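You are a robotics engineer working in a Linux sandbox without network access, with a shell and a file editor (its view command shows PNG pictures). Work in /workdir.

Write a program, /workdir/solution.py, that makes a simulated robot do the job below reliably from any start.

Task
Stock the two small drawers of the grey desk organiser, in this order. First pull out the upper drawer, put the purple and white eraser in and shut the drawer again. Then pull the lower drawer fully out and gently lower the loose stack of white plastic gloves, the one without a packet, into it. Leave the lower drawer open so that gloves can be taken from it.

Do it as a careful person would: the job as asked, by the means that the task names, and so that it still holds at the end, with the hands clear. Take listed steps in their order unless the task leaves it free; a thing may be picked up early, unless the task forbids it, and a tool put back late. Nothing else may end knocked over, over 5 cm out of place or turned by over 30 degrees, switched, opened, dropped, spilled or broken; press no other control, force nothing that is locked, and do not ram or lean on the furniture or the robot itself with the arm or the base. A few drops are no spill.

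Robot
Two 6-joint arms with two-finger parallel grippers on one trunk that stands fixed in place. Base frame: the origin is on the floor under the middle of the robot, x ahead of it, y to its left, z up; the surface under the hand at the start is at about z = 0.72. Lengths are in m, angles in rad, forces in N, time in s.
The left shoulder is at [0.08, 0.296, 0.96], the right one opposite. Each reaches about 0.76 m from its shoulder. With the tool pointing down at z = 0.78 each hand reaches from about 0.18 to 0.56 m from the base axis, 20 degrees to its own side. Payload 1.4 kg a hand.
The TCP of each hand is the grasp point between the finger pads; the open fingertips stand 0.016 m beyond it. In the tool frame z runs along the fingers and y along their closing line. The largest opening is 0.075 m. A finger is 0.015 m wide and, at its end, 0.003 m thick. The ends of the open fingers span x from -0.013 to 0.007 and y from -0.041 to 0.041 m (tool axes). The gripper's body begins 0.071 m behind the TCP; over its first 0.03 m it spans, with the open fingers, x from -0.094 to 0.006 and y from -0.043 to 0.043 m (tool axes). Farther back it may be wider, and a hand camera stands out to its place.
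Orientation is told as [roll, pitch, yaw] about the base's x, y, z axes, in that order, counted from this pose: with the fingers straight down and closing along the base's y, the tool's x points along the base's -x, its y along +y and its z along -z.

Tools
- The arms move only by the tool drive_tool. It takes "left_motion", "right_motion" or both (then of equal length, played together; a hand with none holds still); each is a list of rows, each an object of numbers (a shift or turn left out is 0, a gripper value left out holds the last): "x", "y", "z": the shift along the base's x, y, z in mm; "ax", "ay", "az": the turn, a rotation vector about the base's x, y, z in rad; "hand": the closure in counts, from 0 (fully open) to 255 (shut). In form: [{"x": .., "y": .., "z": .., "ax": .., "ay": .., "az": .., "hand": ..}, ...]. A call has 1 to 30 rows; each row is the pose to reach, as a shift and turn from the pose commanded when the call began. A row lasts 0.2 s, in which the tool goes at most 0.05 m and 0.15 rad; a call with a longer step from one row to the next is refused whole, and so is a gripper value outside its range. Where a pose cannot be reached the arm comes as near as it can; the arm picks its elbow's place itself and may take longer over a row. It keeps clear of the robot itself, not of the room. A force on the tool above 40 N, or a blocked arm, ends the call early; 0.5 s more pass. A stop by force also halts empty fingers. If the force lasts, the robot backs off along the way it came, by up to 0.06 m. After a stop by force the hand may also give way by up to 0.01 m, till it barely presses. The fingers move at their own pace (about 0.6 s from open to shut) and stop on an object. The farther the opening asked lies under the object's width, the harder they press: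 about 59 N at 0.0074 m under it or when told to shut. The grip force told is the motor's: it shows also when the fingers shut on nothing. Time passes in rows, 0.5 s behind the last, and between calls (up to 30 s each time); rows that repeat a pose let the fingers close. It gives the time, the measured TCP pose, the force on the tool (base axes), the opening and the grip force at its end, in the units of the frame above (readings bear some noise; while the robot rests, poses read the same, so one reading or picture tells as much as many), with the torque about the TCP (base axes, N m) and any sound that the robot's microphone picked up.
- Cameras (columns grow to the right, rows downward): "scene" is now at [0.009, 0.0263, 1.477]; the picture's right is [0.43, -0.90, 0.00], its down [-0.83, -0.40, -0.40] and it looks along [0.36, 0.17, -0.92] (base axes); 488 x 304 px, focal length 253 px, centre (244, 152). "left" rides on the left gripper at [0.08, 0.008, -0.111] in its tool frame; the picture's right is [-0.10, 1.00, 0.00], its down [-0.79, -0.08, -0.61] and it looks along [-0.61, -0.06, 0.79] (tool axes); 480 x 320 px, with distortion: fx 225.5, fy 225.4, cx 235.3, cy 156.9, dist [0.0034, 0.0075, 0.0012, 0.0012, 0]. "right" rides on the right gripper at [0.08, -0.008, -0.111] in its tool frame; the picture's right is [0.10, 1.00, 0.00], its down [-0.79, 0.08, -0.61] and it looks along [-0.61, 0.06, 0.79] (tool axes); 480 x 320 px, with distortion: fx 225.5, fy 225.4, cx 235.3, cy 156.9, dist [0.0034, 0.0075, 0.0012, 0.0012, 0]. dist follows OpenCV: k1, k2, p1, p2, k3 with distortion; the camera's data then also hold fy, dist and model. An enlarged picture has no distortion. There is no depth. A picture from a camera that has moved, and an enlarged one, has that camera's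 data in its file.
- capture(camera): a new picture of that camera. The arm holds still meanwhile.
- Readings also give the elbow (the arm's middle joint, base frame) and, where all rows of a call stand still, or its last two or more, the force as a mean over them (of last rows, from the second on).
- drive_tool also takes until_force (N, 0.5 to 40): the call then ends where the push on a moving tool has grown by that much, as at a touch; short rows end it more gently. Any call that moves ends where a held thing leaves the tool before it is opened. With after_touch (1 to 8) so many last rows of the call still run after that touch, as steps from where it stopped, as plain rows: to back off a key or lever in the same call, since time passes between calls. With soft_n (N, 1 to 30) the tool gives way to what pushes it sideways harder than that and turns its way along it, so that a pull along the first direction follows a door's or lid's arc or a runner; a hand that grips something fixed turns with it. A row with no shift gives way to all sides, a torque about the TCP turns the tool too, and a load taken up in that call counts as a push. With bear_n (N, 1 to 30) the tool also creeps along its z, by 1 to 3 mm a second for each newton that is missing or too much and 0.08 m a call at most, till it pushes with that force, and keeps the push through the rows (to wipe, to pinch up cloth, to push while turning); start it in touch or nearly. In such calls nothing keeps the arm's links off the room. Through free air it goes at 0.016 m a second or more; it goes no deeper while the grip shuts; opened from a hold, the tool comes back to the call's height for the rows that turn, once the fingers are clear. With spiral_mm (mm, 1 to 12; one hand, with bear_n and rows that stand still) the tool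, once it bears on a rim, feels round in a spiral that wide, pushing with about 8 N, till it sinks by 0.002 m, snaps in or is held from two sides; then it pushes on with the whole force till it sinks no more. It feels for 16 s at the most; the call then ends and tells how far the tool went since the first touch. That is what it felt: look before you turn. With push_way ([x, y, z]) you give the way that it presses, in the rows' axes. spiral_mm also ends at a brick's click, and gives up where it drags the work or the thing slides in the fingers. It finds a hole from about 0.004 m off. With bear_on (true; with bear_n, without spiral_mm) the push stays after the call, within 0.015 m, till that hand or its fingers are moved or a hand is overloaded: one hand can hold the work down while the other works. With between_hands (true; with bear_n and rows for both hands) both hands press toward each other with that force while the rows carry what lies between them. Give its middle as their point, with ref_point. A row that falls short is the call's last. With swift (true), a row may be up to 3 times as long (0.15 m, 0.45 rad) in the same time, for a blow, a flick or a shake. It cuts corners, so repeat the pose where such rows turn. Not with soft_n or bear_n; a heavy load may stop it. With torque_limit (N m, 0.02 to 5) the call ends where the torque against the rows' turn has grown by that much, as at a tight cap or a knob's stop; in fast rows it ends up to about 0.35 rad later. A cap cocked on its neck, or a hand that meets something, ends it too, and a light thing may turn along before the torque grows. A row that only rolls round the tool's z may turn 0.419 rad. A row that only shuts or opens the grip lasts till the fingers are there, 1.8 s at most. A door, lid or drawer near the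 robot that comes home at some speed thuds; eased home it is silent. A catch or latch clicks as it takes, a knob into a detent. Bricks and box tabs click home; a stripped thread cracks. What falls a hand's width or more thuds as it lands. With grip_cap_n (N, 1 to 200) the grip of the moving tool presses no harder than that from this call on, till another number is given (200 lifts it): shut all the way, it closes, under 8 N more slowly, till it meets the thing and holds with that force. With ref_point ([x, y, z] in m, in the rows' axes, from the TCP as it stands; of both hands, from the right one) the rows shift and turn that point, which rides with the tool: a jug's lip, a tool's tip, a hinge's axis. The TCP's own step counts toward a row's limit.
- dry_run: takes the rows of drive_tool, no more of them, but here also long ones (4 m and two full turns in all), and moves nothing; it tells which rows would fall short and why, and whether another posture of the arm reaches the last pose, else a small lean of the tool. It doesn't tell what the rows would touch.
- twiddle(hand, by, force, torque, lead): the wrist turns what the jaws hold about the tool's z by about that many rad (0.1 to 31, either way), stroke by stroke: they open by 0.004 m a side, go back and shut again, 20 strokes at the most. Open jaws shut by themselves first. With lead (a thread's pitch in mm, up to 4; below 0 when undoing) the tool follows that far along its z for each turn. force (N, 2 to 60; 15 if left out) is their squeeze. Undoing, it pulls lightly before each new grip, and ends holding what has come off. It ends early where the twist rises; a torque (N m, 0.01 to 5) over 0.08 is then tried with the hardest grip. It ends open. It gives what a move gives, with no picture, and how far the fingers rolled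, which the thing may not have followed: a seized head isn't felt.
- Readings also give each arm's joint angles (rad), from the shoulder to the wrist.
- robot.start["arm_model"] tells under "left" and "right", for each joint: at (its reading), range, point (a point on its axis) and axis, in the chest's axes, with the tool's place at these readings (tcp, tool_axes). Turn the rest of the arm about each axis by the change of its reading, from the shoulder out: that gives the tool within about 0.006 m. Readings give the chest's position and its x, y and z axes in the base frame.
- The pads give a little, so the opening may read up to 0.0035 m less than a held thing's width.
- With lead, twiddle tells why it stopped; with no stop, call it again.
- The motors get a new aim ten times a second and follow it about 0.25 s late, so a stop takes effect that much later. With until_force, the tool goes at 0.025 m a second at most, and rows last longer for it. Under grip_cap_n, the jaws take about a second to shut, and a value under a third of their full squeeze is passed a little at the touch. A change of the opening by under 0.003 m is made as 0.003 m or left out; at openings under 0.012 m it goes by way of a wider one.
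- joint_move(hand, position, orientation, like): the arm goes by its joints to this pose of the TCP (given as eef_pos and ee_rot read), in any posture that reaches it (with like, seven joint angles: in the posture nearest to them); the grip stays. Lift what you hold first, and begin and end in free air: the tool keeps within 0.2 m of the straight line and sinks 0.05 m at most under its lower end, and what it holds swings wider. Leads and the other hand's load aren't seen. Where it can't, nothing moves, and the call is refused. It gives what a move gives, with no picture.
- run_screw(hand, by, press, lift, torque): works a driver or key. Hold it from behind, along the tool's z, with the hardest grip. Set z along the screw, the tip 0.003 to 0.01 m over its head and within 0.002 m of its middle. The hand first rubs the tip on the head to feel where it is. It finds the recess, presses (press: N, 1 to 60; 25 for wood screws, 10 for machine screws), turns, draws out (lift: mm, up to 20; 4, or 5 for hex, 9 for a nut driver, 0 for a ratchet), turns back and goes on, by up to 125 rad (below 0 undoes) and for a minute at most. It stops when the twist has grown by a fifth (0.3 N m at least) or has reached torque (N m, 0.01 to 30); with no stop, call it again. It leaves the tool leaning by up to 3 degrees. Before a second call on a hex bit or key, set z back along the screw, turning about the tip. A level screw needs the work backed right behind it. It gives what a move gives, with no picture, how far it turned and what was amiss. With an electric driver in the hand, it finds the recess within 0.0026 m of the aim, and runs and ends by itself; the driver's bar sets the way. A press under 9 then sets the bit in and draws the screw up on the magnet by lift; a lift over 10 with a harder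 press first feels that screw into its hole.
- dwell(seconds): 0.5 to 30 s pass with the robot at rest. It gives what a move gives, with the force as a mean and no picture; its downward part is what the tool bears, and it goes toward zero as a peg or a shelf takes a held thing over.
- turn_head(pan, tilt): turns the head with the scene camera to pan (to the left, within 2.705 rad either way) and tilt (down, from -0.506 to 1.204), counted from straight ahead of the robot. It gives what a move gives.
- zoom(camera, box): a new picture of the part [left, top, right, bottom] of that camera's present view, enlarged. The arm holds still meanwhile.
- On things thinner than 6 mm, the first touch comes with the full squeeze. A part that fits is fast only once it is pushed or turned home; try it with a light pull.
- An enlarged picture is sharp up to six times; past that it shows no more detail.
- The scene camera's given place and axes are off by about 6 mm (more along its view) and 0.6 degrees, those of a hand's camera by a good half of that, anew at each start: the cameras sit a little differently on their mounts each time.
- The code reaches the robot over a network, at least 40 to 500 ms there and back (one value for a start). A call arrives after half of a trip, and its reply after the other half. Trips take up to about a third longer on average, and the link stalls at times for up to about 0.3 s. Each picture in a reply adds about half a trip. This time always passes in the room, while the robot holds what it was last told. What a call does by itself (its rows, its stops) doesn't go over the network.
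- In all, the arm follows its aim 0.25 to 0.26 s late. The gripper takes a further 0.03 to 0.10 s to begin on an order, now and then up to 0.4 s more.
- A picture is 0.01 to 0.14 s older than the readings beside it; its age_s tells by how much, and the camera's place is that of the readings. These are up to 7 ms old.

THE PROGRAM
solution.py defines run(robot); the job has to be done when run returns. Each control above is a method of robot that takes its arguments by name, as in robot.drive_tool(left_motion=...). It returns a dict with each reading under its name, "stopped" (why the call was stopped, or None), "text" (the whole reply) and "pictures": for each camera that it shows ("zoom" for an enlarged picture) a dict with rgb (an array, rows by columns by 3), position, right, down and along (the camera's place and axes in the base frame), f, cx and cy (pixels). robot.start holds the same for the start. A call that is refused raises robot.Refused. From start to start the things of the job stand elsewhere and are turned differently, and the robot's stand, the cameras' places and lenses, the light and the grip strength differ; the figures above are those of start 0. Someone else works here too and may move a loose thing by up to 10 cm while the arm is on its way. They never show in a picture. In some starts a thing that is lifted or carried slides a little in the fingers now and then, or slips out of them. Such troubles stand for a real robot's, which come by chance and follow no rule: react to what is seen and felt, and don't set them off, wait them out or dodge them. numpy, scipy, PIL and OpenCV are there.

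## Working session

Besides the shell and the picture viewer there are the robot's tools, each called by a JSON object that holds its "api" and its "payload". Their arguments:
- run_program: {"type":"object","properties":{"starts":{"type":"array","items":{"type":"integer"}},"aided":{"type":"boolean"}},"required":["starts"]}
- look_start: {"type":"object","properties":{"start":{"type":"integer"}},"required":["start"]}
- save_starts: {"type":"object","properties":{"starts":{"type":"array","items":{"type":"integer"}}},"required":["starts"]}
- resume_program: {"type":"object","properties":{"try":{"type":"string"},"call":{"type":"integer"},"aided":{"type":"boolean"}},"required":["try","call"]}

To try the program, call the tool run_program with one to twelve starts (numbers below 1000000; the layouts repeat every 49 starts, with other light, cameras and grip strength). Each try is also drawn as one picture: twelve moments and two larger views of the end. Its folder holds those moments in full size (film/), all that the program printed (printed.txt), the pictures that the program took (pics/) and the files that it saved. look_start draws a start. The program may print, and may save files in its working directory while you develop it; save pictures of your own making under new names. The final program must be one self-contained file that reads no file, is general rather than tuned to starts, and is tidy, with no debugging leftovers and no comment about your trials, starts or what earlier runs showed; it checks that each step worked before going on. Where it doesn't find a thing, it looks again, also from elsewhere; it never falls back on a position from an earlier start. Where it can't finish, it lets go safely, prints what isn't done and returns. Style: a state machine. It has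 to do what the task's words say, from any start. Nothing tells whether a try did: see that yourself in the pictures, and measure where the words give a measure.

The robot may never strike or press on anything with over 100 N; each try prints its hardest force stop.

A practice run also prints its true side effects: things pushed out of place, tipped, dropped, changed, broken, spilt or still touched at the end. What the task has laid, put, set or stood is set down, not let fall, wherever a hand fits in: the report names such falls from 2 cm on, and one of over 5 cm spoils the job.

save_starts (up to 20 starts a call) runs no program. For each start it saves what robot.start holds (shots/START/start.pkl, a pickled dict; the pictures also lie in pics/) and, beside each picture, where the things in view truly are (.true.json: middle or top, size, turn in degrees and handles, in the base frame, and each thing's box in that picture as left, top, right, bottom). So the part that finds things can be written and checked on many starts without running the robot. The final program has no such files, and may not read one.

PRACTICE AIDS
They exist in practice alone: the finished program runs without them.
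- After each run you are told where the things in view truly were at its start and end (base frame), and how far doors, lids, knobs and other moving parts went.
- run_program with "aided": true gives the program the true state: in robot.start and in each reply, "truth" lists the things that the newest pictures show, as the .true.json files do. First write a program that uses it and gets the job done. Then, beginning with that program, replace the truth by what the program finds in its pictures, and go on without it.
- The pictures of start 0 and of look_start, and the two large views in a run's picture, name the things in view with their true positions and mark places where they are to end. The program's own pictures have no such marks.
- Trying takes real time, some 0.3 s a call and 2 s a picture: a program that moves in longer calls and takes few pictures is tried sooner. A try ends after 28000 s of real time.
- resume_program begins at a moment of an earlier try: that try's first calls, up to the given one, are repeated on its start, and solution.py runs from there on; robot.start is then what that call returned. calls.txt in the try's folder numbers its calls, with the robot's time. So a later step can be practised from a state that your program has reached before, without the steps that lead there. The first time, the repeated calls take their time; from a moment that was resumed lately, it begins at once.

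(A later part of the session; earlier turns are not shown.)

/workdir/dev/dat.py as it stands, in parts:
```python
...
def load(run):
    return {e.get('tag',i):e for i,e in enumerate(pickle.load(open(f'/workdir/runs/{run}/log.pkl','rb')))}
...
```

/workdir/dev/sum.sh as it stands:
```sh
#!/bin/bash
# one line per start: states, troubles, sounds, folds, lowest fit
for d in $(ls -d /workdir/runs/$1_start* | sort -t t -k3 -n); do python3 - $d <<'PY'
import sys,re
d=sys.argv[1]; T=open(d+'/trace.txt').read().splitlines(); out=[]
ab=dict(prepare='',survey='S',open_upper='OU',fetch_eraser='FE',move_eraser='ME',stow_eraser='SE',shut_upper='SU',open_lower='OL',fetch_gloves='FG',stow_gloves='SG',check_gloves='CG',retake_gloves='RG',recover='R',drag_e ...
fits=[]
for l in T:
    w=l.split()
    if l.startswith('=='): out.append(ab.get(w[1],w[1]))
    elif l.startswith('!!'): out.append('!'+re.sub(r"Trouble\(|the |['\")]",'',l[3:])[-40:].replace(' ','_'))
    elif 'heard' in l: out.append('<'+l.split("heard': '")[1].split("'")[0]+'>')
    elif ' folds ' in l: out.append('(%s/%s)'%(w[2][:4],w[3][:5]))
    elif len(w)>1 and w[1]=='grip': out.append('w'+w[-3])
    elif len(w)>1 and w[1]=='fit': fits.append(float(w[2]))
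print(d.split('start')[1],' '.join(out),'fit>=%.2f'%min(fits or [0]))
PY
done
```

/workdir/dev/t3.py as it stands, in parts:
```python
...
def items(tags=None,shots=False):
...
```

{"api": "run_program", "payload": {"starts": [57,60,63,64,72,73,77,79,80,81,82,58]}}

```text
start 57: the program ran to its end; ended at 216 s after 89 calls; force stops 0; side effects: none; picture: runs/022_start57/film.png
truly, at the start (base frame, m): upper organiser drawer middle [0.645, 0.138, 0.789], slid to 0.0 (shut 0.0, open 0.145); eraser middle [0.318, 0.208, 0.726], turned -160.0 degrees; lower organiser drawer middle [0.645, 0.138, 0.739], slid to 0.0 (shut 0.0, open 0.145); loose stack of plastic gloves middle [0.403, -0.071, 0.723], its own corners [[0.336, -0.128, 0.722], [0.468, -0.131, 0.723], [0.459, 0.009, 0.723], [0.328, -0.011, 0.722]], 100% lying open
truly, at the end (base frame, m): upper organiser drawer middle [0.648, 0.138, 0.789], slid to 0.0001 (shut 0.0, open 0.145); eraser middle [0.634, 0.14, 0.786], turned 178.0 degrees; lower organiser drawer middle [0.504, 0.141, 0.739], slid to 0.1447 (shut 0.0, open 0.145); loose stack of plastic gloves middle [0.491, 0.14, 0.742], its own corners [[0.42, 0.124, 0.736], [0.531, 0.096, 0.759], [0.53, 0.185, 0.733], [0.449, 0.185, 0.779]], 74% lying open; lower drawer top [0.505, 0.141, 0.728], turned -91.0 degrees; packet of large gloves middle [0.511, 0.542, 0.723], its own corners [[0.398, 0.449, 0.721], [0.513, 0.455, 0.72], [0.513, 0.63, 0.72], [0.399, 0.634, 0.726]], 75% lying open
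truly, parts that move: upper organiser drawer slides from 0 (shut) to 145 (open) mm: 0 at the start, 0 to 140.7 on the way, 0.1 at the end; lower organiser drawer slides from 0 (shut) to 145 (open) mm: 0 at the start, 0 to 145 on the way, 144.7 at the end
Done: the eraser is in the shut upper drawer and the gloves are in the open lower one.

start 60: the program ran to its end; ended at 211 s after 88 calls; force stops 0; side effects: none; picture: runs/022_start60/film.png
truly, at the start (base frame, m): upper organiser drawer middle [0.745, 0.238, 0.789], slid to 0.0 (shut 0.0, open 0.145); eraser middle [0.478, 0.378, 0.726], turned -42.0 degrees; lower organiser drawer middle [0.745, 0.238, 0.739], slid to 0.0 (shut 0.0, open 0.145); loose stack of plastic gloves middle [0.503, 0.029, 0.723], its own corners [[0.436, -0.028, 0.722], [0.568, -0.031, 0.723], [0.559, 0.109, 0.723], [0.428, 0.089, 0.722]], 100% lying open
truly, at the end (base frame, m): upper organiser drawer middle [0.742, 0.241, 0.789], slid to 0.0 (shut 0.0, open 0.145); eraser middle [0.718, 0.239, 0.786], turned -1.0 degrees; lower organiser drawer middle [0.597, 0.244, 0.739], slid to 0.145 (shut 0.0, open 0.145); loose stack of plastic gloves middle [0.588, 0.243, 0.74], its own corners [[0.523, 0.201, 0.731], [0.625, 0.199, 0.764], [0.631, 0.288, 0.731], [0.529, 0.29, 0.731]], 81% lying open; lower drawer top [0.598, 0.244, 0.728], turned -91.0 degrees
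truly, parts that move: upper organiser drawer slides from 0 (shut) to 145 (open) mm: 0 at the start, 0 to 142.6 on the way, 0 at the end; lower organiser drawer slides from 0 (shut) to 145 (open) mm: 0 at the start, 0 to 145 on the way, 145 at the end
Done: the eraser is in the shut upper drawer and the gloves are in the open lower one.

start 63: the program ran to its end; ended at 207 s after 91 calls; force stops 0; side effects: none; picture: runs/022_start63/film.png
truly, at the start (base frame, m): upper organiser drawer middle [0.645, 0.188, 0.789], slid to 0.0 (shut 0.0, open 0.145); eraser middle [0.456, 0.432, 0.726], turned -81.0 degrees; upper drawer top [0.646, 0.188, 0.778], turned -90.0 degrees; lower organiser drawer middle [0.645, 0.188, 0.739], slid to 0.0 (shut 0.0, open 0.145); loose stack of plastic gloves middle [0.403, -0.021, 0.723], its own corners [[0.336, -0.078, 0.722], [0.469, -0.08, 0.723], [0.459, 0.059, 0.723], [0.328, 0.039, 0.722]], 100% lying open; pen middle [0.588, -0.415, 0.725], turned -84.0 degrees; pen middle [0.618, -0.41, 0.725], turned -94.0 degrees; marker pen middle [0.653, -0.42, 0.729], turned -87.0 degrees; glue stick middle [0.7, -0.372, 0.768], turned -70.0 degrees; antiseptic tube middle [0.75, -0.455, 0.776], turned -120.0 degrees; lid middle [0.81, -0.445, 0.81], turned -130.0 degrees
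truly, at the end (base frame, m): upper organiser drawer middle [0.644, 0.19, 0.789], slid to 0.0 (shut 0.0, open 0.145); eraser middle [0.621, 0.187, 0.786], turned 178.0 degrees; lower organiser drawer middle [0.499, 0.194, 0.739], slid to 0.145 (shut 0.0, open 0.145); loose stack of plastic gloves middle [0.486, 0.192, 0.739], its own corners [[0.437, 0.151, 0.731], [0.531, 0.149, 0.75], [0.526, 0.238, 0.733], [0.424, 0.24, 0.731]], 81% lying open; lower drawer top [0.5, 0.194, 0.728], turned -91.0 degrees; packet of large gloves middle [0.511, 0.592, 0.723], its own corners [[0.397, 0.5, 0.721], [0.513, 0.505, 0.72], [0.513, 0.68, 0.72], [0.399, 0.684, 0.726]], 75% lying open
truly, parts that move: upper organiser drawer slides from 0 (shut) to 145 (open) mm: 0 at the start, 0 to 140.7 on the way, 0 at the end; lower organiser drawer slides from 0 (shut) to 145 (open) mm: 0 at the start, 0 to 145 on the way, 145 at the end
Done: the eraser is in the shut upper drawer and the gloves are in the open lower one.

start 64: the program ran to its end; ended at 199 s after 90 calls; force stops 0; side effects: none; picture: runs/022_start64/film.png
truly, at the start (base frame, m): upper organiser drawer middle [0.745, 0.138, 0.789], slid to 0.0 (shut 0.0, open 0.145); eraser middle [0.364, 0.418, 0.726], turned 50.0 degrees; lower organiser drawer middle [0.745, 0.138, 0.739], slid to 0.0 (shut 0.0, open 0.145); loose stack of plastic gloves middle [0.503, -0.071, 0.723], its own corners [[0.436, -0.128, 0.722], [0.568, -0.131, 0.723], [0.559, 0.009, 0.723], [0.428, -0.011, 0.722]], 100% lying open
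truly, at the end (base frame, m): upper organiser drawer middle [0.747, 0.14, 0.789], slid to 0.0 (shut 0.0, open 0.145); eraser middle [0.723, 0.141, 0.786], turned -2.0 degrees; upper drawer top [0.748, 0.14, 0.778], turned -92.0 degrees; lower organiser drawer middle [0.602, 0.145, 0.739], slid to 0.145 (shut 0.0, open 0.145); loose stack of plastic gloves middle [0.599, 0.143, 0.742], its own corners [[0.544, 0.103, 0.731], [0.659, 0.099, 0.732], [0.646, 0.172, 0.731], [0.536, 0.192, 0.731]], 81% lying open; lower drawer top [0.603, 0.145, 0.728], turned -92.0 degrees
truly, parts that move: upper organiser drawer slides from 0 (shut) to 145 (open) mm: 0 at the start, 0 to 139.6 on the way, 0 at the end; lower organiser drawer slides from 0 (shut) to 145 (open) mm: 0 at the start, 0 to 145 on the way, 145 at the end
Done: the eraser is in the shut upper drawer and the gloves are in the open lower one.

start 72: the program ran to its end; ended at 213 s after 96 calls; force stops 0; side effects: none; picture: runs/022_start72/film.png
truly, at the start (base frame, m): upper organiser drawer middle [0.645, 0.138, 0.789], slid to 0.0 (shut 0.0, open 0.145); eraser middle [0.41, 0.386, 0.726], turned 113.0 degrees; lower organiser drawer middle [0.645, 0.138, 0.739], slid to 0.0 (shut 0.0, open 0.145); loose stack of plastic gloves middle [0.403, -0.071, 0.723], its own corners [[0.336, -0.128, 0.722], [0.468, -0.131, 0.723], [0.459, 0.009, 0.723], [0.328, -0.011, 0.722]], 100% lying open; packet of large gloves middle [0.511, 0.542, 0.723], its own corners [[0.398, 0.449, 0.721], [0.513, 0.455, 0.72], [0.513, 0.63, 0.72], [0.399, 0.634, 0.726]], 75% lying open
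truly, at the end (base frame, m): upper organiser drawer middle [0.644, 0.14, 0.789], slid to 0.0001 (shut 0.0, open 0.145); eraser middle [0.617, 0.139, 0.786], turned 179.0 degrees; upper drawer top [0.645, 0.14, 0.778], turned -91.0 degrees; lower organiser drawer middle [0.499, 0.143, 0.739], slid to 0.145 (shut 0.0, open 0.145); loose stack of plastic gloves middle [0.481, 0.143, 0.741], its own corners [[0.433, 0.1, 0.731], [0.513, 0.098, 0.752], [0.529, 0.187, 0.731], [0.419, 0.189, 0.742]], 77% lying open; lower drawer top [0.5, 0.143, 0.728], turned -91.0 degrees; packet of large gloves middle [0.511, 0.542, 0.723], its own corners [[0.398, 0.449, 0.721], [0.513, 0.455, 0.72], [0.513, 0.63, 0.72], [0.399, 0.634, 0.726]], 75% lying open
truly, parts that move: upper organiser drawer slides from 0 (shut) to 145 (open) mm: 0 at the start, 0 to 131.9 on the way, 0.1 at the end; lower organiser drawer slides from 0 (shut) to 145 (open) mm: 0 at the start, 0 to 145 on the way, 145 at the end
Trouble while pulling out the upper drawer: stopped in row 11 (left hand): the held thing left the tool; the commanded pose is now the measured one.
Done: the eraser is in the shut upper drawer and the gloves are in the open lower one.

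start 73: the program ran to its end; ended at 202 s after 89 calls; force stops 0; side effects: none; picture: runs/022_start73/film.png
truly, at the start (base frame, m): upper organiser drawer middle [0.645, 0.238, 0.789], slid to 0.0 (shut 0.0, open 0.145); eraser middle [0.267, 0.207, 0.726], turned -97.0 degrees; lower organiser drawer middle [0.645, 0.238, 0.739], slid to 0.0 (shut 0.0, open 0.145); loose stack of plastic gloves middle [0.403, 0.029, 0.723], its own corners [[0.336, -0.028, 0.722], [0.469, -0.03, 0.723], [0.459, 0.109, 0.723], [0.328, 0.089, 0.722]], 100% lying open; pen middle [0.588, -0.365, 0.725], turned -84.0 degrees; pen middle [0.618, -0.36, 0.725], turned -94.0 degrees; marker pen middle [0.653, -0.37, 0.729], turned -87.0 degrees; glue stick middle [0.7, -0.322, 0.768], turned -70.0 degrees; antiseptic tube middle [0.75, -0.405, 0.776], turned -120.0 degrees; lid middle [0.81, -0.395, 0.81], turned -130.0 degrees; pill bottle middle [0.81, -0.395, 0.768], turned -130.0 degrees
truly, at the end (base frame, m): upper organiser drawer middle [0.645, 0.241, 0.789], slid to 0.0 (shut 0.0, open 0.145); eraser middle [0.685, 0.243, 0.786], turned -2.0 degrees; lower organiser drawer middle [0.5, 0.246, 0.739], slid to 0.145 (shut 0.0, open 0.145); loose stack of plastic gloves middle [0.488, 0.244, 0.742], its own corners [[0.43, 0.249, 0.731], [0.539, 0.2, 0.731], [0.531, 0.29, 0.732], [0.425, 0.292, 0.731]], 79% lying open; lower drawer top [0.501, 0.246, 0.728], turned -92.0 degrees; packet of large gloves middle [0.511, 0.642, 0.723], its own corners [[0.397, 0.55, 0.721], [0.513, 0.555, 0.72], [0.513, 0.73, 0.72], [0.399, 0.734, 0.726]], 75% lying open; pen middle [0.588, -0.365, 0.725], turned -84.0 degrees
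truly, parts that move: upper organiser drawer slides from 0 (shut) to 145 (open) mm: 0 at the start, 0 to 139.9 on the way, 0 at the end; lower organiser drawer slides from 0 (shut) to 145 (open) mm: 0 at the start, 0 to 145 on the way, 145 at the end
Done: the eraser is in the shut upper drawer and the gloves are in the open lower one.

start 77: the program ran to its end; ended at 288 s after 118 calls; force stops 0; side effects: none; picture: runs/022_start77/film.png
truly, at the start (base frame, m): upper organiser drawer middle [0.745, 0.138, 0.789], slid to 0.0 (shut 0.0, open 0.145); eraser middle [0.473, 0.118, 0.726], turned 72.0 degrees; lower organiser drawer middle [0.745, 0.138, 0.739], slid to 0.0 (shut 0.0, open 0.145); loose stack of plastic gloves middle [0.503, -0.071, 0.723], its own corners [[0.436, -0.128, 0.722], [0.568, -0.131, 0.723], [0.559, 0.009, 0.723], [0.428, -0.011, 0.722]], 100% lying open
truly, at the end (base frame, m): upper organiser drawer middle [0.701, 0.15, 0.789], slid to 0.0 (shut 0.0, open 0.145); eraser middle [0.649, 0.168, 0.786], turned 171.0 degrees; lower organiser drawer middle [0.556, 0.154, 0.739], slid to 0.145 (shut 0.0, open 0.145); loose stack of plastic gloves middle [0.547, 0.153, 0.741], its own corners [[0.495, 0.155, 0.731], [0.609, 0.108, 0.731], [0.545, 0.199, 0.739], [0.473, 0.184, 0.731]], 74% lying open; lower drawer top [0.557, 0.154, 0.728], turned -92.0 degrees
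truly, parts that move: upper organiser drawer slides from 0 (shut) to 145 (open) mm: 0 at the start, 0 to 145 on the way, 0 at the end; lower organiser drawer slides from 0 (shut) to 145 (open) mm: 0 at the start, 0 to 145 on the way, 145 at the end
Trouble while putting the eraser in: the eraser isn't seen in the drawer.
Done: the eraser is in the shut upper drawer and the gloves are in the open lower one.

start 79: the program ran to its end; ended at 216 s after 90 calls; force stops 0; side effects: none; picture: runs/022_start79/film.png
truly, at the start (base frame, m): upper organiser drawer middle [0.695, 0.138, 0.789], slid to 0.0 (shut 0.0, open 0.145); eraser middle [0.512, 0.282, 0.726], turned -9.0 degrees; lower organiser drawer middle [0.695, 0.138, 0.739], slid to 0.0 (shut 0.0, open 0.145); loose stack of plastic gloves middle [0.453, -0.071, 0.723], its own corners [[0.386, -0.128, 0.722], [0.519, -0.13, 0.723], [0.509, 0.009, 0.723], [0.378, -0.011, 0.722]], 100% lying open; pen middle [0.638, -0.465, 0.725], turned -84.0 degrees; pen middle [0.668, -0.46, 0.725], turned -94.0 degrees; marker pen middle [0.703, -0.47, 0.729], turned -87.0 degrees; glue stick middle [0.75, -0.422, 0.768], turned -70.0 degrees
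truly, at the end (base frame, m): upper organiser drawer middle [0.694, 0.139, 0.789], slid to 0.0001 (shut 0.0, open 0.145); eraser middle [0.671, 0.137, 0.786], turned -1.0 degrees; upper drawer top [0.695, 0.139, 0.778], turned -91.0 degrees; lower organiser drawer middle [0.549, 0.141, 0.739], slid to 0.145 (shut 0.0, open 0.145); loose stack of plastic gloves middle [0.537, 0.138, 0.74], its own corners [[0.469, 0.112, 0.741], [0.585, 0.096, 0.753], [0.58, 0.185, 0.751], [0.475, 0.187, 0.731]], 76% lying open; lower drawer top [0.55, 0.141, 0.728], turned -91.0 degrees
truly, parts that move: upper organiser drawer slides from 0 (shut) to 145 (open) mm: 0 at the start, 0 to 141.8 on the way, 0.1 at the end; lower organiser drawer slides from 0 (shut) to 145 (open) mm: 0 at the start, 0 to 145 on the way, 145 at the end
Done: the eraser is in the shut upper drawer and the gloves are in the open lower one.

start 80: the program ran to its end; ended at 318 s after 130 calls; force stops 0; side effects: none; picture: runs/022_start80/film.png
truly, at the start (base frame, m): upper organiser drawer middle [0.745, 0.238, 0.789], slid to 0.0 (shut 0.0, open 0.145); eraser middle [0.402, 0.445, 0.726], turned -69.0 degrees; lower organiser drawer middle [0.745, 0.238, 0.739], slid to 0.0 (shut 0.0, open 0.145); loose stack of plastic gloves middle [0.503, 0.029, 0.723], its own corners [[0.436, -0.028, 0.722], [0.569, -0.03, 0.723], [0.559, 0.109, 0.723], [0.428, 0.089, 0.722]], 100% lying open; pen middle [0.688, -0.365, 0.725], turned -84.0 degrees; pen middle [0.718, -0.36, 0.725], turned -94.0 degrees; marker pen middle [0.753, -0.37, 0.729], turned -87.0 degrees; glue stick middle [0.8, -0.322, 0.768], turned -70.0 degrees
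truly, at the end (base frame, m): upper organiser drawer middle [0.751, 0.24, 0.789], slid to 0.0001 (shut 0.0, open 0.145); eraser middle [0.728, 0.239, 0.786], turned -2.0 degrees; lower organiser drawer middle [0.606, 0.246, 0.739], slid to 0.145 (shut 0.0, open 0.145); loose stack of plastic gloves middle [0.595, 0.245, 0.739], its own corners [[0.53, 0.205, 0.731], [0.642, 0.2, 0.756], [0.643, 0.289, 0.731], [0.534, 0.294, 0.733]], 81% lying open; lower drawer top [0.607, 0.246, 0.728], turned -93.0 degrees
truly, parts that move: upper organiser drawer slides from 0 (shut) to 145 (open) mm: 0 at the start, 0 to 141.4 on the way, 0.1 at the end; lower organiser drawer slides from 0 (shut) to 145 (open) mm: 0 at the start, 0 to 145 on the way, 145 at the end
Trouble while pulling out the upper drawer: the fingers missed the lip.
Trouble while pulling out the lower drawer: the fingers missed the lip.
Done: the eraser is in the shut upper drawer and the gloves are in the open lower one.

start 81: the program ran to its end; ended at 194 s after 88 calls; force stops 0; side effects: none; picture: runs/022_start81/film.png
truly, at the start (base frame, m): upper organiser drawer middle [0.745, 0.188, 0.789], slid to 0.0 (shut 0.0, open 0.145); eraser middle [0.376, 0.251, 0.726], turned 28.0 degrees; lower organiser drawer middle [0.745, 0.188, 0.739], slid to 0.0 (shut 0.0, open 0.145); loose stack of plastic gloves middle [0.503, -0.021, 0.723], its own corners [[0.436, -0.078, 0.722], [0.569, -0.08, 0.723], [0.559, 0.059, 0.723], [0.428, 0.039, 0.722]], 100% lying open; pen middle [0.688, -0.415, 0.725], turned -84.0 degrees; pen middle [0.718, -0.41, 0.725], turned -94.0 degrees; marker pen middle [0.753, -0.42, 0.729], turned -87.0 degrees; glue stick middle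 [0.8, -0.372, 0.768], turned -70.0 degrees
truly, at the end (base frame, m): upper organiser drawer middle [0.746, 0.19, 0.789], slid to 0.0 (shut 0.0, open 0.145); eraser middle [0.723, 0.189, 0.786], turned -2.0 degrees; lower organiser drawer middle [0.601, 0.194, 0.739], slid to 0.145 (shut 0.0, open 0.145); loose stack of plastic gloves middle [0.592, 0.193, 0.74], its own corners [[0.528, 0.151, 0.731], [0.65, 0.148, 0.738], [0.642, 0.238, 0.731], [0.533, 0.24, 0.731]], 83% lying open; lower drawer top [0.602, 0.194, 0.728], turned -92.0 degrees
truly, parts that move: upper organiser drawer slides from 0 (shut) to 145 (open) mm: 0 at the start, 0 to 140.7 on the way, 0 at the end; lower organiser drawer slides from 0 (shut) to 145 (open) mm: 0 at the start, 0 to 145 on the way, 145 at the end
Done: the eraser is in the shut upper drawer and the gloves are in the open lower one.

start 82: the program ran to its end; ended at 205 s after 90 calls; force stops 0; side effects: none; picture: runs/022_start82/film.png
truly, at the start (base frame, m): upper organiser drawer middle [0.745, 0.238, 0.789], slid to 0.0 (shut 0.0, open 0.145); eraser middle [0.309, 0.338, 0.726], turned 59.0 degrees; lower organiser drawer middle [0.745, 0.238, 0.739], slid to 0.0 (shut 0.0, open 0.145); loose stack of plastic gloves middle [0.503, 0.029, 0.723], its own corners [[0.436, -0.028, 0.722], [0.569, -0.03, 0.723], [0.559, 0.109, 0.723], [0.428, 0.089, 0.722]], 100% lying open; pen middle [0.688, -0.365, 0.725], turned -84.0 degrees; pen middle [0.718, -0.36, 0.725], turned -94.0 degrees; marker pen middle [0.753, -0.37, 0.729], turned -87.0 degrees; glue stick middle [0.8, -0.322, 0.768], turned -70.0 degrees
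truly, at the end (base frame, m): upper organiser drawer middle [0.744, 0.241, 0.789], slid to 0.0 (shut 0.0, open 0.145); eraser middle [0.721, 0.239, 0.786], turned -2.0 degrees; lower organiser drawer middle [0.599, 0.244, 0.739], slid to 0.145 (shut 0.0, open 0.145); loose stack of plastic gloves middle [0.589, 0.245, 0.739], its own corners [[0.529, 0.201, 0.731], [0.644, 0.199, 0.731], [0.615, 0.288, 0.739], [0.527, 0.291, 0.731]], 82% lying open; lower drawer top [0.6, 0.244, 0.728], turned -91.0 degrees
truly, parts that move: upper organiser drawer slides from 0 (shut) to 145 (open) mm: 0 at the start, 0 to 141.6 on the way, 0 at the end; lower organiser drawer slides from 0 (shut) to 145 (open) mm: 0 at the start, 0 to 145 on the way, 145 at the end
Done: the eraser is in the shut upper drawer and the gloves are in the open lower one.

start 58: the program ran to its end; ended at 244 s after 105 calls; force stops 0; side effects: none; picture: runs/022_start58/film.png
truly, at the start (base frame, m): upper organiser drawer middle [0.695, 0.138, 0.789], slid to 0.0 (shut 0.0, open 0.145); eraser middle [0.673, 0.246, 0.726], turned -62.0 degrees; lower organiser drawer middle [0.695, 0.138, 0.739], slid to 0.0 (shut 0.0, open 0.145); loose stack of plastic gloves middle [0.453, -0.071, 0.723], its own corners [[0.386, -0.128, 0.722], [0.518, -0.131, 0.723], [0.509, 0.009, 0.723], [0.378, -0.011, 0.722]], 100% lying open
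truly, at the end (base frame, m): upper organiser drawer middle [0.696, 0.139, 0.789], slid to 0.0 (shut 0.0, open 0.145); eraser middle [0.668, 0.142, 0.786], turned -1.0 degrees; lower organiser drawer middle [0.551, 0.142, 0.739], slid to 0.145 (shut 0.0, open 0.145); loose stack of plastic gloves middle [0.539, 0.142, 0.741], its own corners [[0.496, 0.099, 0.738], [0.589, 0.097, 0.731], [0.578, 0.186, 0.731], [0.479, 0.188, 0.731]], 77% lying open; lower drawer top [0.552, 0.142, 0.728], turned -91.0 degrees; packet of large gloves middle [0.561, 0.542, 0.723], its own corners [[0.448, 0.449, 0.721], [0.563, 0.455, 0.72], [0.563, 0.63, 0.72], [0.449, 0.634, 0.726]], 75% lying open
truly, parts that move: upper organiser drawer slides from 0 (shut) to 145 (open) mm: 0 at the start, 0 to 140.3 on the way, 0 at the end; lower organiser drawer slides from 0 (shut) to 145 (open) mm: 0 at the start, 0 to 145 on the way, 145 at the end
Done: the eraser is in the shut upper drawer and the gloves are in the open lower one.
```

```bash
cd /workdir && dev/sum.sh 022; cat runs/022_start77/trace.txt | cut -c1-200
```

```text
57  S OU w2.7 FE w22.3 SE SU OL w4.3 FG w11.6 SG CG (0.26/0.000) fit>=0.57
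58  S FE DE S OU w3.0 FE w21.8 SE SU OL w3.4 FG w9.6 SG CG (0.31/0.000) fit>=0.57
60  S OU w3.0 FE w21.3 SE SU OL w3.0 FG w9.9 SG CG (0.31/0.000) fit>=0.60
63  S OU w3.2 FE w21.3 SE SU OL w3.6 FG w9.7 SG CG (0.29/0.000) fit>=0.56
64  S OU w3.0 FE w21.3 SE SU OL w3.8 FG w9.1 SG CG (0.25/0.000) fit>=0.50
72  S OU w3.3 !tool;_commanded_pose_is_now_measured_one R S FE w21.5 SE SU OL w3.7 FG w9.2 SG CG (0.26/0.002) fit>=0.54
73  S OU w3.1 FE w21.4 SE SU OL w3.4 FG w9.2 SG CG (0.19/0.000) fit>=0.59
77  S FE w21.3 ME S OU w3.1 FE w21.1 SE !eraser_isnt_seen_in_drawer R S SU OL w4.5 FG w8.3 SG CG (0.37/0.000) fit>=0.52
79  S OU w3.2 FE w21.3 SE SU <thud> OL w3.5 FG w10.3 SG CG (0.32/0.000) fit>=0.56
80  S OU w0.0 !fingers_missed_lip R S OU w3.2 FE FE w21.2 SE SU <thud> OL w0.0 !fingers_missed_lip R S OL w3.2 FG w9.6 SG CG (0.20/0.000) fit>=0.56
81  S OU w3.2 FE w21.3 SE SU OL w4.1 FG w7.7 SG CG (0.20/0.000) fit>=0.57
82  S OU w3.1 FE w21.4 SE SU OL w4.3 FG w10.6 SG CG (0.29/0.000) fit>=0.59
== prepare call 0 t 0.0
== survey call 1 t 3.7
5   sheets [([-53, 656], 'a178 c0.76 p0.000'), ([-66, 400], 'a305 c0.00 p0.100'), ([-156, -203], 'a185 c0.00 p0.000')]
5 gloves ([-156.0, -203.0, 4.0], 4, 'a 185 cut 0.00')
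5 erasers [([-183, -20, 0], 70, 22, 'mis 0.5')]
6 erasers [([-184, -20, 0], 73, 22, 'mis 0.2')]
9 fit 0.57 corr [-7. -8. 11.] 7.1° tip [-158.7   -5.6  225.3] outs [0. 0.] 1.3s
== fetch_eraser call 9 t 17.0
12 erasers [([-177, -24, 0], 72, 22, 'mis 0.4')]
14 erasers [([-177, -26, 0], 73, 22, 'mis 0.3')]
16 touch_down [-182.9  -23.5    7.3] -> [-182.8  -23.5    7.2] w 43.8 tilt 22
17 grip [-182.8  -23.5    7.2] -> [-177.3  -25.2    6.3] w 21.3 tilt 22
== move_eraser call 18 t 40.0
22 touch_down [-201.   171.7   12.3] -> [-200.2  171.6    7.8] w 21.1 tilt 22
23 release [-200.2  171.6    7.8] -> [-202.2  171.6    4.5] w 33.2 tilt 21
== survey call 24 t 58.3
28   sheets [([-52, 657], 'a178 c0.75 p0.000'), ([-66, 400], 'a305 c0.00 p0.102'), ([-156, -203], 'a184 c0.00 p0.000')]
28 gloves ([-156.0, -203.0, 4.0], 4, 'a 184 cut 0.00')
28 erasers [([-202, 171, 0], -179, 22, 'mis 0.6')]
29 erasers [([-203, 170, 0], -180, 22, 'mis 0.2')]
== open_upper call 29 t 64.0
32 fit 0.72 corr [-6.  4. -6.] 0.5° tip [-52.6   4.1  99.4] outs [0. 0.] 0.6s
34 fit 0.67 corr [-1. -3.  0.] 0.3° tip [-28.3  -5.2 104.9] outs [0. 0.] 1.1s
37 grip [-4.8  0.  97.5] -> [-1.7 -1.  99.6] w 3.1 tilt 64
38 fit 0.70 corr [-3. -1. -0.] 0.6° tip [ -4.2  -2.7 100.3] outs [0. 0.] 0.5s
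40 fit 0.65 corr [1. 0. 0.] 0.6° tip [-81.3  -3.5 100.3] outs [76.7  0. ] 1.1s
42 fit 0.64 corr [ 0. -0. -0.] 0.2° tip [-144.    -3.6  100.3] outs [139.2   0. ] 1.2s
43 release [-144.    -3.6  100.3] -> [-145.9   -2.8   98.5] w 15.0 tilt 64
45 fit 0.64 corr [-0. -0. -0.] 0.0° tip [-174.1   -2.6  110.4] outs [139.1   0. ] 1.1s
== fetch_eraser call 45 t 102.1
47 erasers [([-208, 171, 0], -178, 22, 'mis 0.3')]
49 erasers [([-209, 169, 0], -179, 22, 'mis 0.2')]
51 touch_down [-208.8  168.8    9.2] -> [-209.1  169.     2.5] w 44.0 tilt 21
52 grip [-209.1  169.     2.5] -> [-206.3  170.9    2.4] w 21.1 tilt 22
== stow_eraser call 53 t 122.9
56 fit 0.56 corr [-9.  1. -5.] 1.0° tip [-83.    1.4 138.7] outs [139.1   0. ] 1.1s
59 release [-111.8    9.9   37.1] -> [-118.6   11.8   20.5] w 33.2 tilt 11
61 erasers []
!! Trouble("the eraser isn't seen in the drawer")
== recover call 61 t 140.7
63 release [-152.3   24.9   61.5] -> [-152.3   24.9   61.5] w 33.3 tilt 7
== survey call 64 t 145.7
69   sheets [([-25, 643], 'a178 c0.76 p0.000'), ([-35, 386], 'a305 c0.00 p0.105'), ([-114, -218], 'a185 c0.00 p0.000')]
69 gloves ([-114.0, -218.0, 4.0], 4, 'a 185 cut 0.00')
69 erasers [([-69, 29, 0], 171, 22, 'mis 0.3'), ([-111, 16, 59], 175, 22, 'mis 0.5')]
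70 erasers [([-112, 17, 59], 173, 22, 'mis 0.1'), ([-68, 30, 0], 169, 22, 'mis 0.5')]
== shut_upper call 70 t 154.9
73 fit 0.56 corr [-16.  -3.   9.] 7.9° tip [-204.4   -3.4   91.7] outs [146.8   0. ] 3.6s
75 fit 0.62 corr [-2. -1.  0.] 0.3° tip [-175.2   -2.1   82.7] outs [147.4   0. ] 1.7s
79 fit 0.52 corr [3. 2. 0.] 0.2° tip [-15.1   2.3  80.9] outs [11.8  0. ] 2.4s
82 fit 0.67 corr [-2.  2. -0.] 0.6° tip [-28.5   3.5  88.7] outs [-0.8  0. ] 1.1s
== open_lower call 82 t 194.5
85 fit 0.53 corr [-0.  0.  1.] 0.9° tip [-49.5  -0.9  57.1] outs [-0.8  0. ] 1.1s
87 fit 0.61 corr [-1. -2. -0.] 0.5° tip [-26.8  -3.6  52.7] outs [-0.8  0. ] 1.2s
90 grip [-4.9  0.1 46. ] -> [-2.1  0.2 48.4] w 4.5 tilt 65
91 fit 0.64 corr [-0.  0. -1.] 0.2° tip [-1.7 -0.1 48.9] outs [-0.8  0. ] 1.1s
93 fit 0.61 corr [ 3.  0. -0.] 0.6° tip [-77.5  -0.7  49.3] outs [-0.8 75.5] 1.6s
95 fit 0.61 corr [ 8. -0. -1.] 0.5° tip [-144.3   -0.9   48.9] outs [ -0.8 142.3] 1.0s
96 release [-144.4   -0.9   49. ] -> [-148.4    1.5   46.1] w 15.4 tilt 66
98 fit 0.64 corr [ 1. -1. -0.] 0.1° tip [-173.9   -1.    58.4] outs [ -0.8 142.1] 1.1s
102 fit 0.58 corr [-4. -5.  1.] 0.6° tip [-193.3   -6.1  170.4] outs [  2.2 145.2] 1.0s
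== fetch_gloves call 102 t 239.7
104   sheets [([-102, -226], 'a189 c0.00 p0.000')]
104 gloves ([-102.0, -226.0, 4.0], 5, 'a 189 cut 0.00')
107 touch_down [-100.6 -226.8   26.6] -> [ -97.5 -228.6   11.1] w 75.0 tilt 28
109 grip [ -99.4 -228.3    7.7] -> [ -91.2 -239.3   10.2] w 8.3 tilt 30
== stow_gloves call 110 t 259.7
114 release [-66.3   1.3  26.3] -> [-67.1   1.5  23.8] w 29.5 tilt 22
== check_gloves call 115 t 278.8
117 fit 0.56 corr [1. 2. 1.] 0.4° tip [-186.9    3.   174.5] outs [  2.3 144.8] 1.0s
117 folds 0.375 0.000
```

View /workdir/runs/022_start77/film.png

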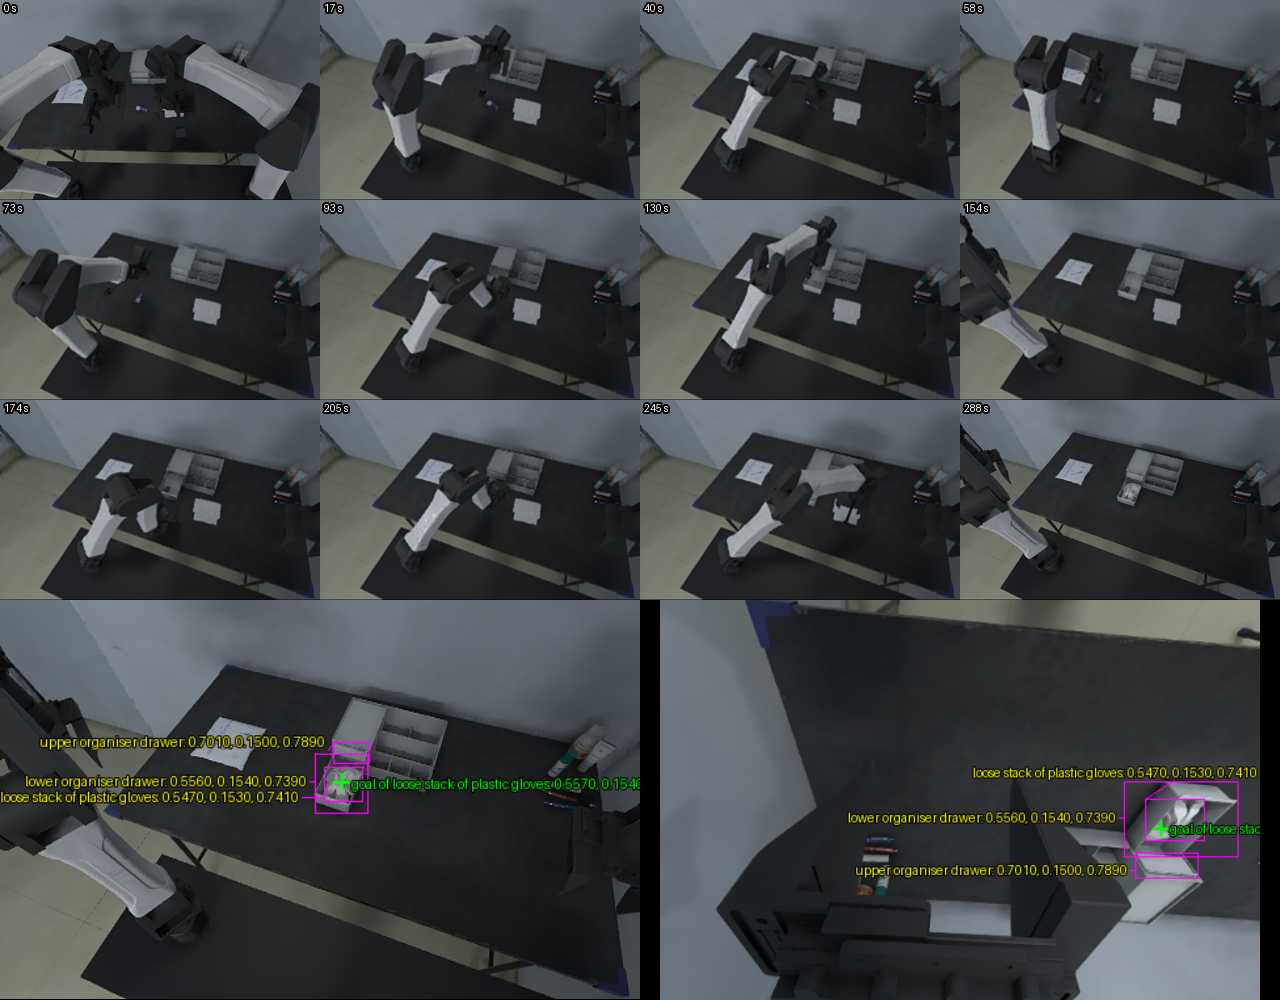

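```bash
cd /workdir && python3 - <<'E'
import pickle,numpy as np
np.set_printoptions(precision=3,suppress=True,linewidth=200)
C=pickle.load(open('runs/022_start77/calls.pkl','rb'))
for i in range(52,64):
    n,kw,r=C[i]
    rows=kw.get('left_motion')
    print(i+1,n,len(rows) if rows else kw, [round(v,2) for v in rows[-1].values()] if rows else '')
    if 'left_eef_pos' in r: print('     ',r['time'],np.array(r['left_eef_pos']),np.array(r['left_ee_rot']),np.array(r['left_joint angles']),r['left_wrist_force'],r['left_width'],{k:v for k,v in r.items() if 'allow' in k or 'taken' in k})
E
```

```text
53 drive_tool 6 [10.53, 0.2, 40.44, 0.0, -0.03, 0.0]
      122.9 [0.451 0.31  0.754] [ 0.029 -0.325 -0.068] [-0.017  0.634  0.     1.957  0.227  1.573 -0.08 ] [0.5, 0.7, -2.9] 0.0211 {"left joints allow a turn about the tool's z of": [1.92, -2.094]}
54 drive_tool 30 [117.39, -162.54, 94.16, 0.04, 0.06, -0.03]
      129.7 [0.57  0.148 0.852] [ 0.061 -0.254 -0.11 ] [0.307 1.234 0.    0.387 1.283 1.681 0.192] [7.0, -2.2, -0.2] 0.0211 {"left joints allow a turn about the tool's z of": [2.269, -1.92]}
55 drive_tool 2 [3.76, 0.95, 3.7, -0.02, -0.02, 0.01]
      130.9 [0.588 0.144 0.879] [ 0.032 -0.368 -0.091] [0.305 1.15  0.    0.456 1.183 1.679 0.201] [-2.0, 1.2, 1.3] 0.0211 {"left joints allow a turn about the tool's z of": [2.269, -1.92]}
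56 zoom {'camera': 'left', 'box': [0, 0, 480, 320]} 
57 drive_tool 8 [-7.73, 1.19, -71.33, 0.05, 0.09, -0.02]
      134.8 [0.575 0.148 0.796] [ 0.075 -0.238 -0.115] [0.309 1.307 0.    0.459 1.155 1.689 0.188] [8.2, -2.9, 3.6] 0.0211 {"left joints allow a turn about the tool's z of": [2.269, -1.92]}
58 drive_tool 7 [-22.61, 11.57, -38.64, 0.04, 0.11, -0.0]
      137.1 [0.557 0.153 0.775] [ 0.085 -0.155 -0.12 ] [0.307 1.328 0.    0.503 1.175 1.684 0.187] [-4.7, 1.1, 5.8] 0.0211 {"left joints allow a turn about the tool's z of": [2.269, -1.92]}
59 drive_tool 2 [0.0, 0.0, 0.0, 0.0, 0.0, 0.0]
      138.4 [0.551 0.155 0.759] [ 0.092 -0.119 -0.122] [0.309 1.377 0.    0.468 1.197 1.682 0.187] [-0.9, -0.8, 1.4] 0.0332 {"left joints allow a turn about the tool's z of": [2.269, -1.92]}
60 drive_tool 7 [-29.69, 9.97, 56.31, 0.03, 0.09, -0.0]
      140.7 [0.519 0.168 0.803] [ 0.121 -0.005 -0.125] [0.305 1.274 0.    0.515 1.368 1.689 0.18 ] [8.2, -2.9, 0.4] 0.0332 {"left joints allow a turn about the tool's z of": [2.269, -1.92]}
61 zoom {'camera': 'left', 'box': [0, 0, 480, 320]} 
62 dwell {'seconds': 0.5} 
      142.4 [0.519 0.168 0.802] [ 0.121 -0.005 -0.125] [0.305 1.274 0.    0.52  1.365 1.689 0.18 ] [9.6, -3.6, 0.0] 0.0333 {}
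63 drive_tool 2 [0.0, 0.0, 0.0, 0.0, 0.0, 0.0]
      143.5 [0.519 0.168 0.802] [ 0.121 -0.005 -0.125] [0.305 1.274 0.    0.52  1.365 1.689 0.18 ] [10.0, -3.3, -1.2] 0.0333 {"left joints allow a turn about the tool's z of": [2.269, -1.92]}
64 drive_tool 7 [-19.86, 8.42, 23.81, 0.03, 0.08, -0.0]
      145.7 [0.501 0.176 0.822] [ 0.143  0.063 -0.129] [0.304 1.246 0.    0.515 1.468 1.702 0.176] [4.7, -1.7, -1.2] 0.0332 {"left joints allow a turn about the tool's z of": [2.269, -1.92]}
```

```bash
cd /workdir && grep -v "sheets\|gloves\|erasers" runs/022_start80/trace.txt | cut -c1-150 | sed -n 1,70p; grep -A12 "== open_upper" runs/022_start72/trace.txt | cut -c1-150; cat dev/t6.py
```

```text
== prepare call 0 t 0.0
== survey call 1 t 2.7
9 fit 0.65 corr [-10.  -9.   4.] 4.2° tip [-161.2   -8.   218.1] outs [0. 0.] 1.3s
== open_upper call 9 t 14.4
11 fit 0.71 corr [ 1. -9.  1.] 0.9° tip [-46.7  -9.5 105. ] outs [0. 0.] 0.5s
13 fit 0.73 corr [-0. -0. -0.] 0.2° tip [-24.3  -2.3 101.5] outs [0. 0.] 0.5s
16 grip [  0.6  -0.5 107.3] -> [  0.5  -0.6 104.9] w 0.0 tilt 64
!! Trouble('the fingers missed the lip')
== recover call 16 t 31.9
18 release [  0.6  -0.6 104.9] -> [  4.7  -0.9 112.6] w 14.8 tilt 66
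== survey call 19 t 36.3
== open_upper call 25 t 47.7
28 fit 0.79 corr [-6.  1. -0.] 1.3° tip [-56.4   1.1  99.2] outs [0. 0.] 0.6s
30 fit 0.74 corr [-0. -3.  0.] 0.2° tip [-27.4  -3.8 100.9] outs [0. 0.] 0.5s
33 grip [-4.5  0.8 98.3] -> [ -1.7   0.5 101.1] w 3.2 tilt 63
34 fit 0.75 corr [-1. -0. -0.] 0.2° tip [ -3.3   0.7 100.2] outs [0. 0.] 0.6s
36 fit 0.70 corr [1. 1. 0.] 0.5° tip [-82.6   0.1 100.4] outs [78.5  0. ] 0.4s
38 fit 0.67 corr [-0. -1.  1.] 0.2° tip [-145.3   -0.1  100.4] outs [140.9   0. ] 1.1s
39 release [-145.2   -0.1  100.3] -> [-146.6    0.3  100. ] w 15.2 tilt 64
41 fit 0.67 corr [ 0. -0.  0.] 0.1° tip [-176.     1.8  109.7] outs [141.4   0. ] 1.1s
== fetch_eraser call 41 t 83.0
== fetch_eraser call 46 t 104.6
53 touch_down [-274.1  196.4    9.2] -> [-274.   196.6    5.5] w 43.2 tilt 21
54 grip [-274.   196.6    5.5] -> [-273.1  196.8    5.6] w 21.2 tilt 22
== stow_eraser call 55 t 126.7
58 fit 0.56 corr [ 1.  2. -4.] 1.0° tip [-77.4  -1.6 122.2] outs [141.4   0. ] 1.8s
61 release [-74.7  -1.6  62. ] -> [-74.8  -1.6  61.8] w 33.2 tilt 21
== shut_upper call 63 t 145.2
67 fit 0.67 corr [ 0. -1.  1.] 0.6° tip [-189.2   -2.2   88. ] outs [138.2   0. ] 1.2s
69 fit 0.62 corr [-1. -0.  0.] 0.2° tip [-165.5   -0.7   79.8] outs [138.2   0. ] 1.1s
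73 fit 0.65 corr [-0. -3. -1.] 0.4° tip [-20.3  -2.   76.9] outs [16.5  0. ] 1.3s
  call 74 drive_tool None {'heard': 'thud'}
77 fit 0.76 corr [-2.  2. -0.] 0.7° tip [-27.8   1.6  91.7] outs [-0.4  0. ] 0.5s
== open_lower call 77 t 183.7
80 fit 0.72 corr [-0. -1.  1.] 0.1° tip [-48.2  -0.7  62. ] outs [-0.4  0. ] 0.5s
82 fit 0.72 corr [-0. -2. -0.] 0.1° tip [-27.2  -1.4  49.6] outs [-0.4  0. ] 0.5s
85 grip [-8.4  1.1 39.1] -> [-4.8  0.5 42.9] w 0.0 tilt 62
!! Trouble('the fingers missed the lip')
== recover call 85 t 199.8
87 release [-4.8  0.5 42.8] -> [-6.8  0.5 38.1] w 15.2 tilt 61
== survey call 88 t 204.2
== open_lower call 93 t 216.6
96 fit 0.71 corr [-2.  1.  0.] 0.5° tip [-51.    0.8  51.6] outs [-0.4  0. ] 0.5s
98 fit 0.71 corr [-0. -2. -0.] 0.2° tip [-26.4  -1.7  51.8] outs [-0.4  0. ] 0.5s
101 grip [-4.4  0.4 47.3] -> [-2.1  0.3 50.7] w 3.2 tilt 64
102 fit 0.70 corr [-1. -1. -0.] 0.3° tip [-3.4  0.  49.6] outs [-0.4  0. ] 0.5s
104 fit 0.67 corr [ 3.  0. -0.] 0.6° tip [-80.1  -0.7  49.7] outs [-0.4 76.1] 1.0s
106 fit 0.64 corr [ 8. -1.  0.] 0.1° tip [-146.9   -0.9   49.7] outs [ -0.4 142.8] 1.0s
107 release [-147.    -0.9   49.7] -> [-147.5   -1.1   50.1] w 15.2 tilt 65
109 fit 0.66 corr [ 0.  0. -0.] 0.2° tip [-179.     1.1   57.6] outs [ -0.4 143.1] 1.1s
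113 fit 0.65 corr [-3.  0. -2.] 0.6° tip [-193.8    0.4  168.1] outs [  2.7 145.6] 1.1s
119 touch_down [-145.1 -222.3   30.7] -> [-141.4 -223.5    6.3] w 75.2 tilt 23
121 grip [-143.3 -223.     2.9] -> [-137.7 -223.9    3.2] w 9.6 tilt 24
126 release [-64.1  -0.9  22.7] -> [-64.4  -1.1  21.1] w 30.4 tilt 28
129 fit 0.60 corr [-1.  0. -1.] 0.3° tip [-191.     1.6  172.2] outs [  3.9 146.1] 1.0s
129 folds 0.203 0.000
== open_upper call 9 t 14.7
11 fit 0.70 corr [-1. -1. -2.] 0.9° tip [-47.2  -1.1 103.7] outs [0. 0.] 0.7s
13 fit 0.68 corr [0. 0. 0.] 0.1° tip [-22.8   0.6 105.7] outs [0. 0.] 1.4s
16 grip [-5.6  1.4 98.1] -> [ -2.9   1.  100.3] w 3.3 tilt 60
17 fit 0.71 corr [-3. -1. -0.] 0.5° tip [ -4.3   1.2 100.6] outs [0. 0.] 0.5s
19 fit 0.68 corr [ 6. -0. -0.] 0.4° tip [-74.3   0.4 100.7] outs [69.  0.] 1.3s
  call 20 drive_tool stopped in row 11 (left hand): the held thing left the tool; the commanded pose is now the measured one {}
!! Trouble('stopped in row 11 (left hand): the held thing left the tool; the commanded pose is now the measured one')
== recover call 20 t 40.8
22 release [-150.     2.6   97.6] -> [-150.     2.5   97.5] w 15.2 tilt 59
25 fit 0.58 corr [ 3. -3.  0.] 0.8° tip [-187.4   -2.4  169.9] outs [130.   0.] 1.1s
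== survey call 25 t 50.4
29   sheets [([38, 654], 'a220 c0.78 p0.000'), ([-63, 397], 'a300 c0.00 p0.114'), ([-150, -204], 'a176 c0.00 p0.000')]
from t5 import *
from multiprocessing import Pool
def one(k):
    rng=np.random.default_rng(k); s=k%49
    a,O,T=setup(s); e=T.get('eraser')
    if not e: return []
    out=[]
    while True:
        r=rng.uniform(.04,.1); t=rng.uniform(0,7); d=np.array([r*np.cos(t),r*np.sin(t),0])
        E=Eraser(flat_pose(*(np.array(e['centre'])+d)[:2],0.72,e['yaw']*DEG+rng.normal()*.3),.0215,.012,0)
        P0=Planner(a,O,{UPPER:0,LOWER:0})
        if P0.gap(apply(E.pose,list(product((-.031,0,.031),(-.011,.011),(.01,)))))>.008 and E.pose[0,3]>.19: break
    t0=time.time()
    if Planner(a,O,{UPPER:.145,LOWER:0}).grasp(E,.014,16): k='easy'
    elif P0.grasp(E,.008): k='move'
    else:
        drag=apply(O,(-.2,.17,0))-E.pose[:3,3]; drag*=min(1,.12/norm(drag))
        g=P0.touch(E,drag,.01) or P0.touch(E,drag,.003)
        k='drag' if g else 'NONE'
    out.append((k,s,E.pose[:2,3].round(3),(apply(inverse(O),E.pose[:3,3])[:2]/MM).round(),round(heading(E.pose)/DEG),round(time.time()-t0,1)))
    G=np.array(T['loose stack of plastic gloves']['centre'])+d
    if G[0]<O[0,3]-.07:
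        t0=time.time(); p=Planner(a,O,{UPPER:0,LOWER:.145}).pinch(G*(1,1,0)+(0,0,.724),0.07,(0.075,.055),0.008)
        out.append(('g%d'%round(p.offset/MM/15) if p else 'gNONE',s,G[:2].round(3),(apply(inverse(O),G)[:2]/MM).round(),0,round(time.time()-t0,1)))
    return out
R_=sum(Pool(2).map(one,range(392)),[])
print(Counter(r[0] for r in R_),max(r[-1] for r in R_))
for r in R_:
    if 'NONE' in r[0]: print(*r)
```

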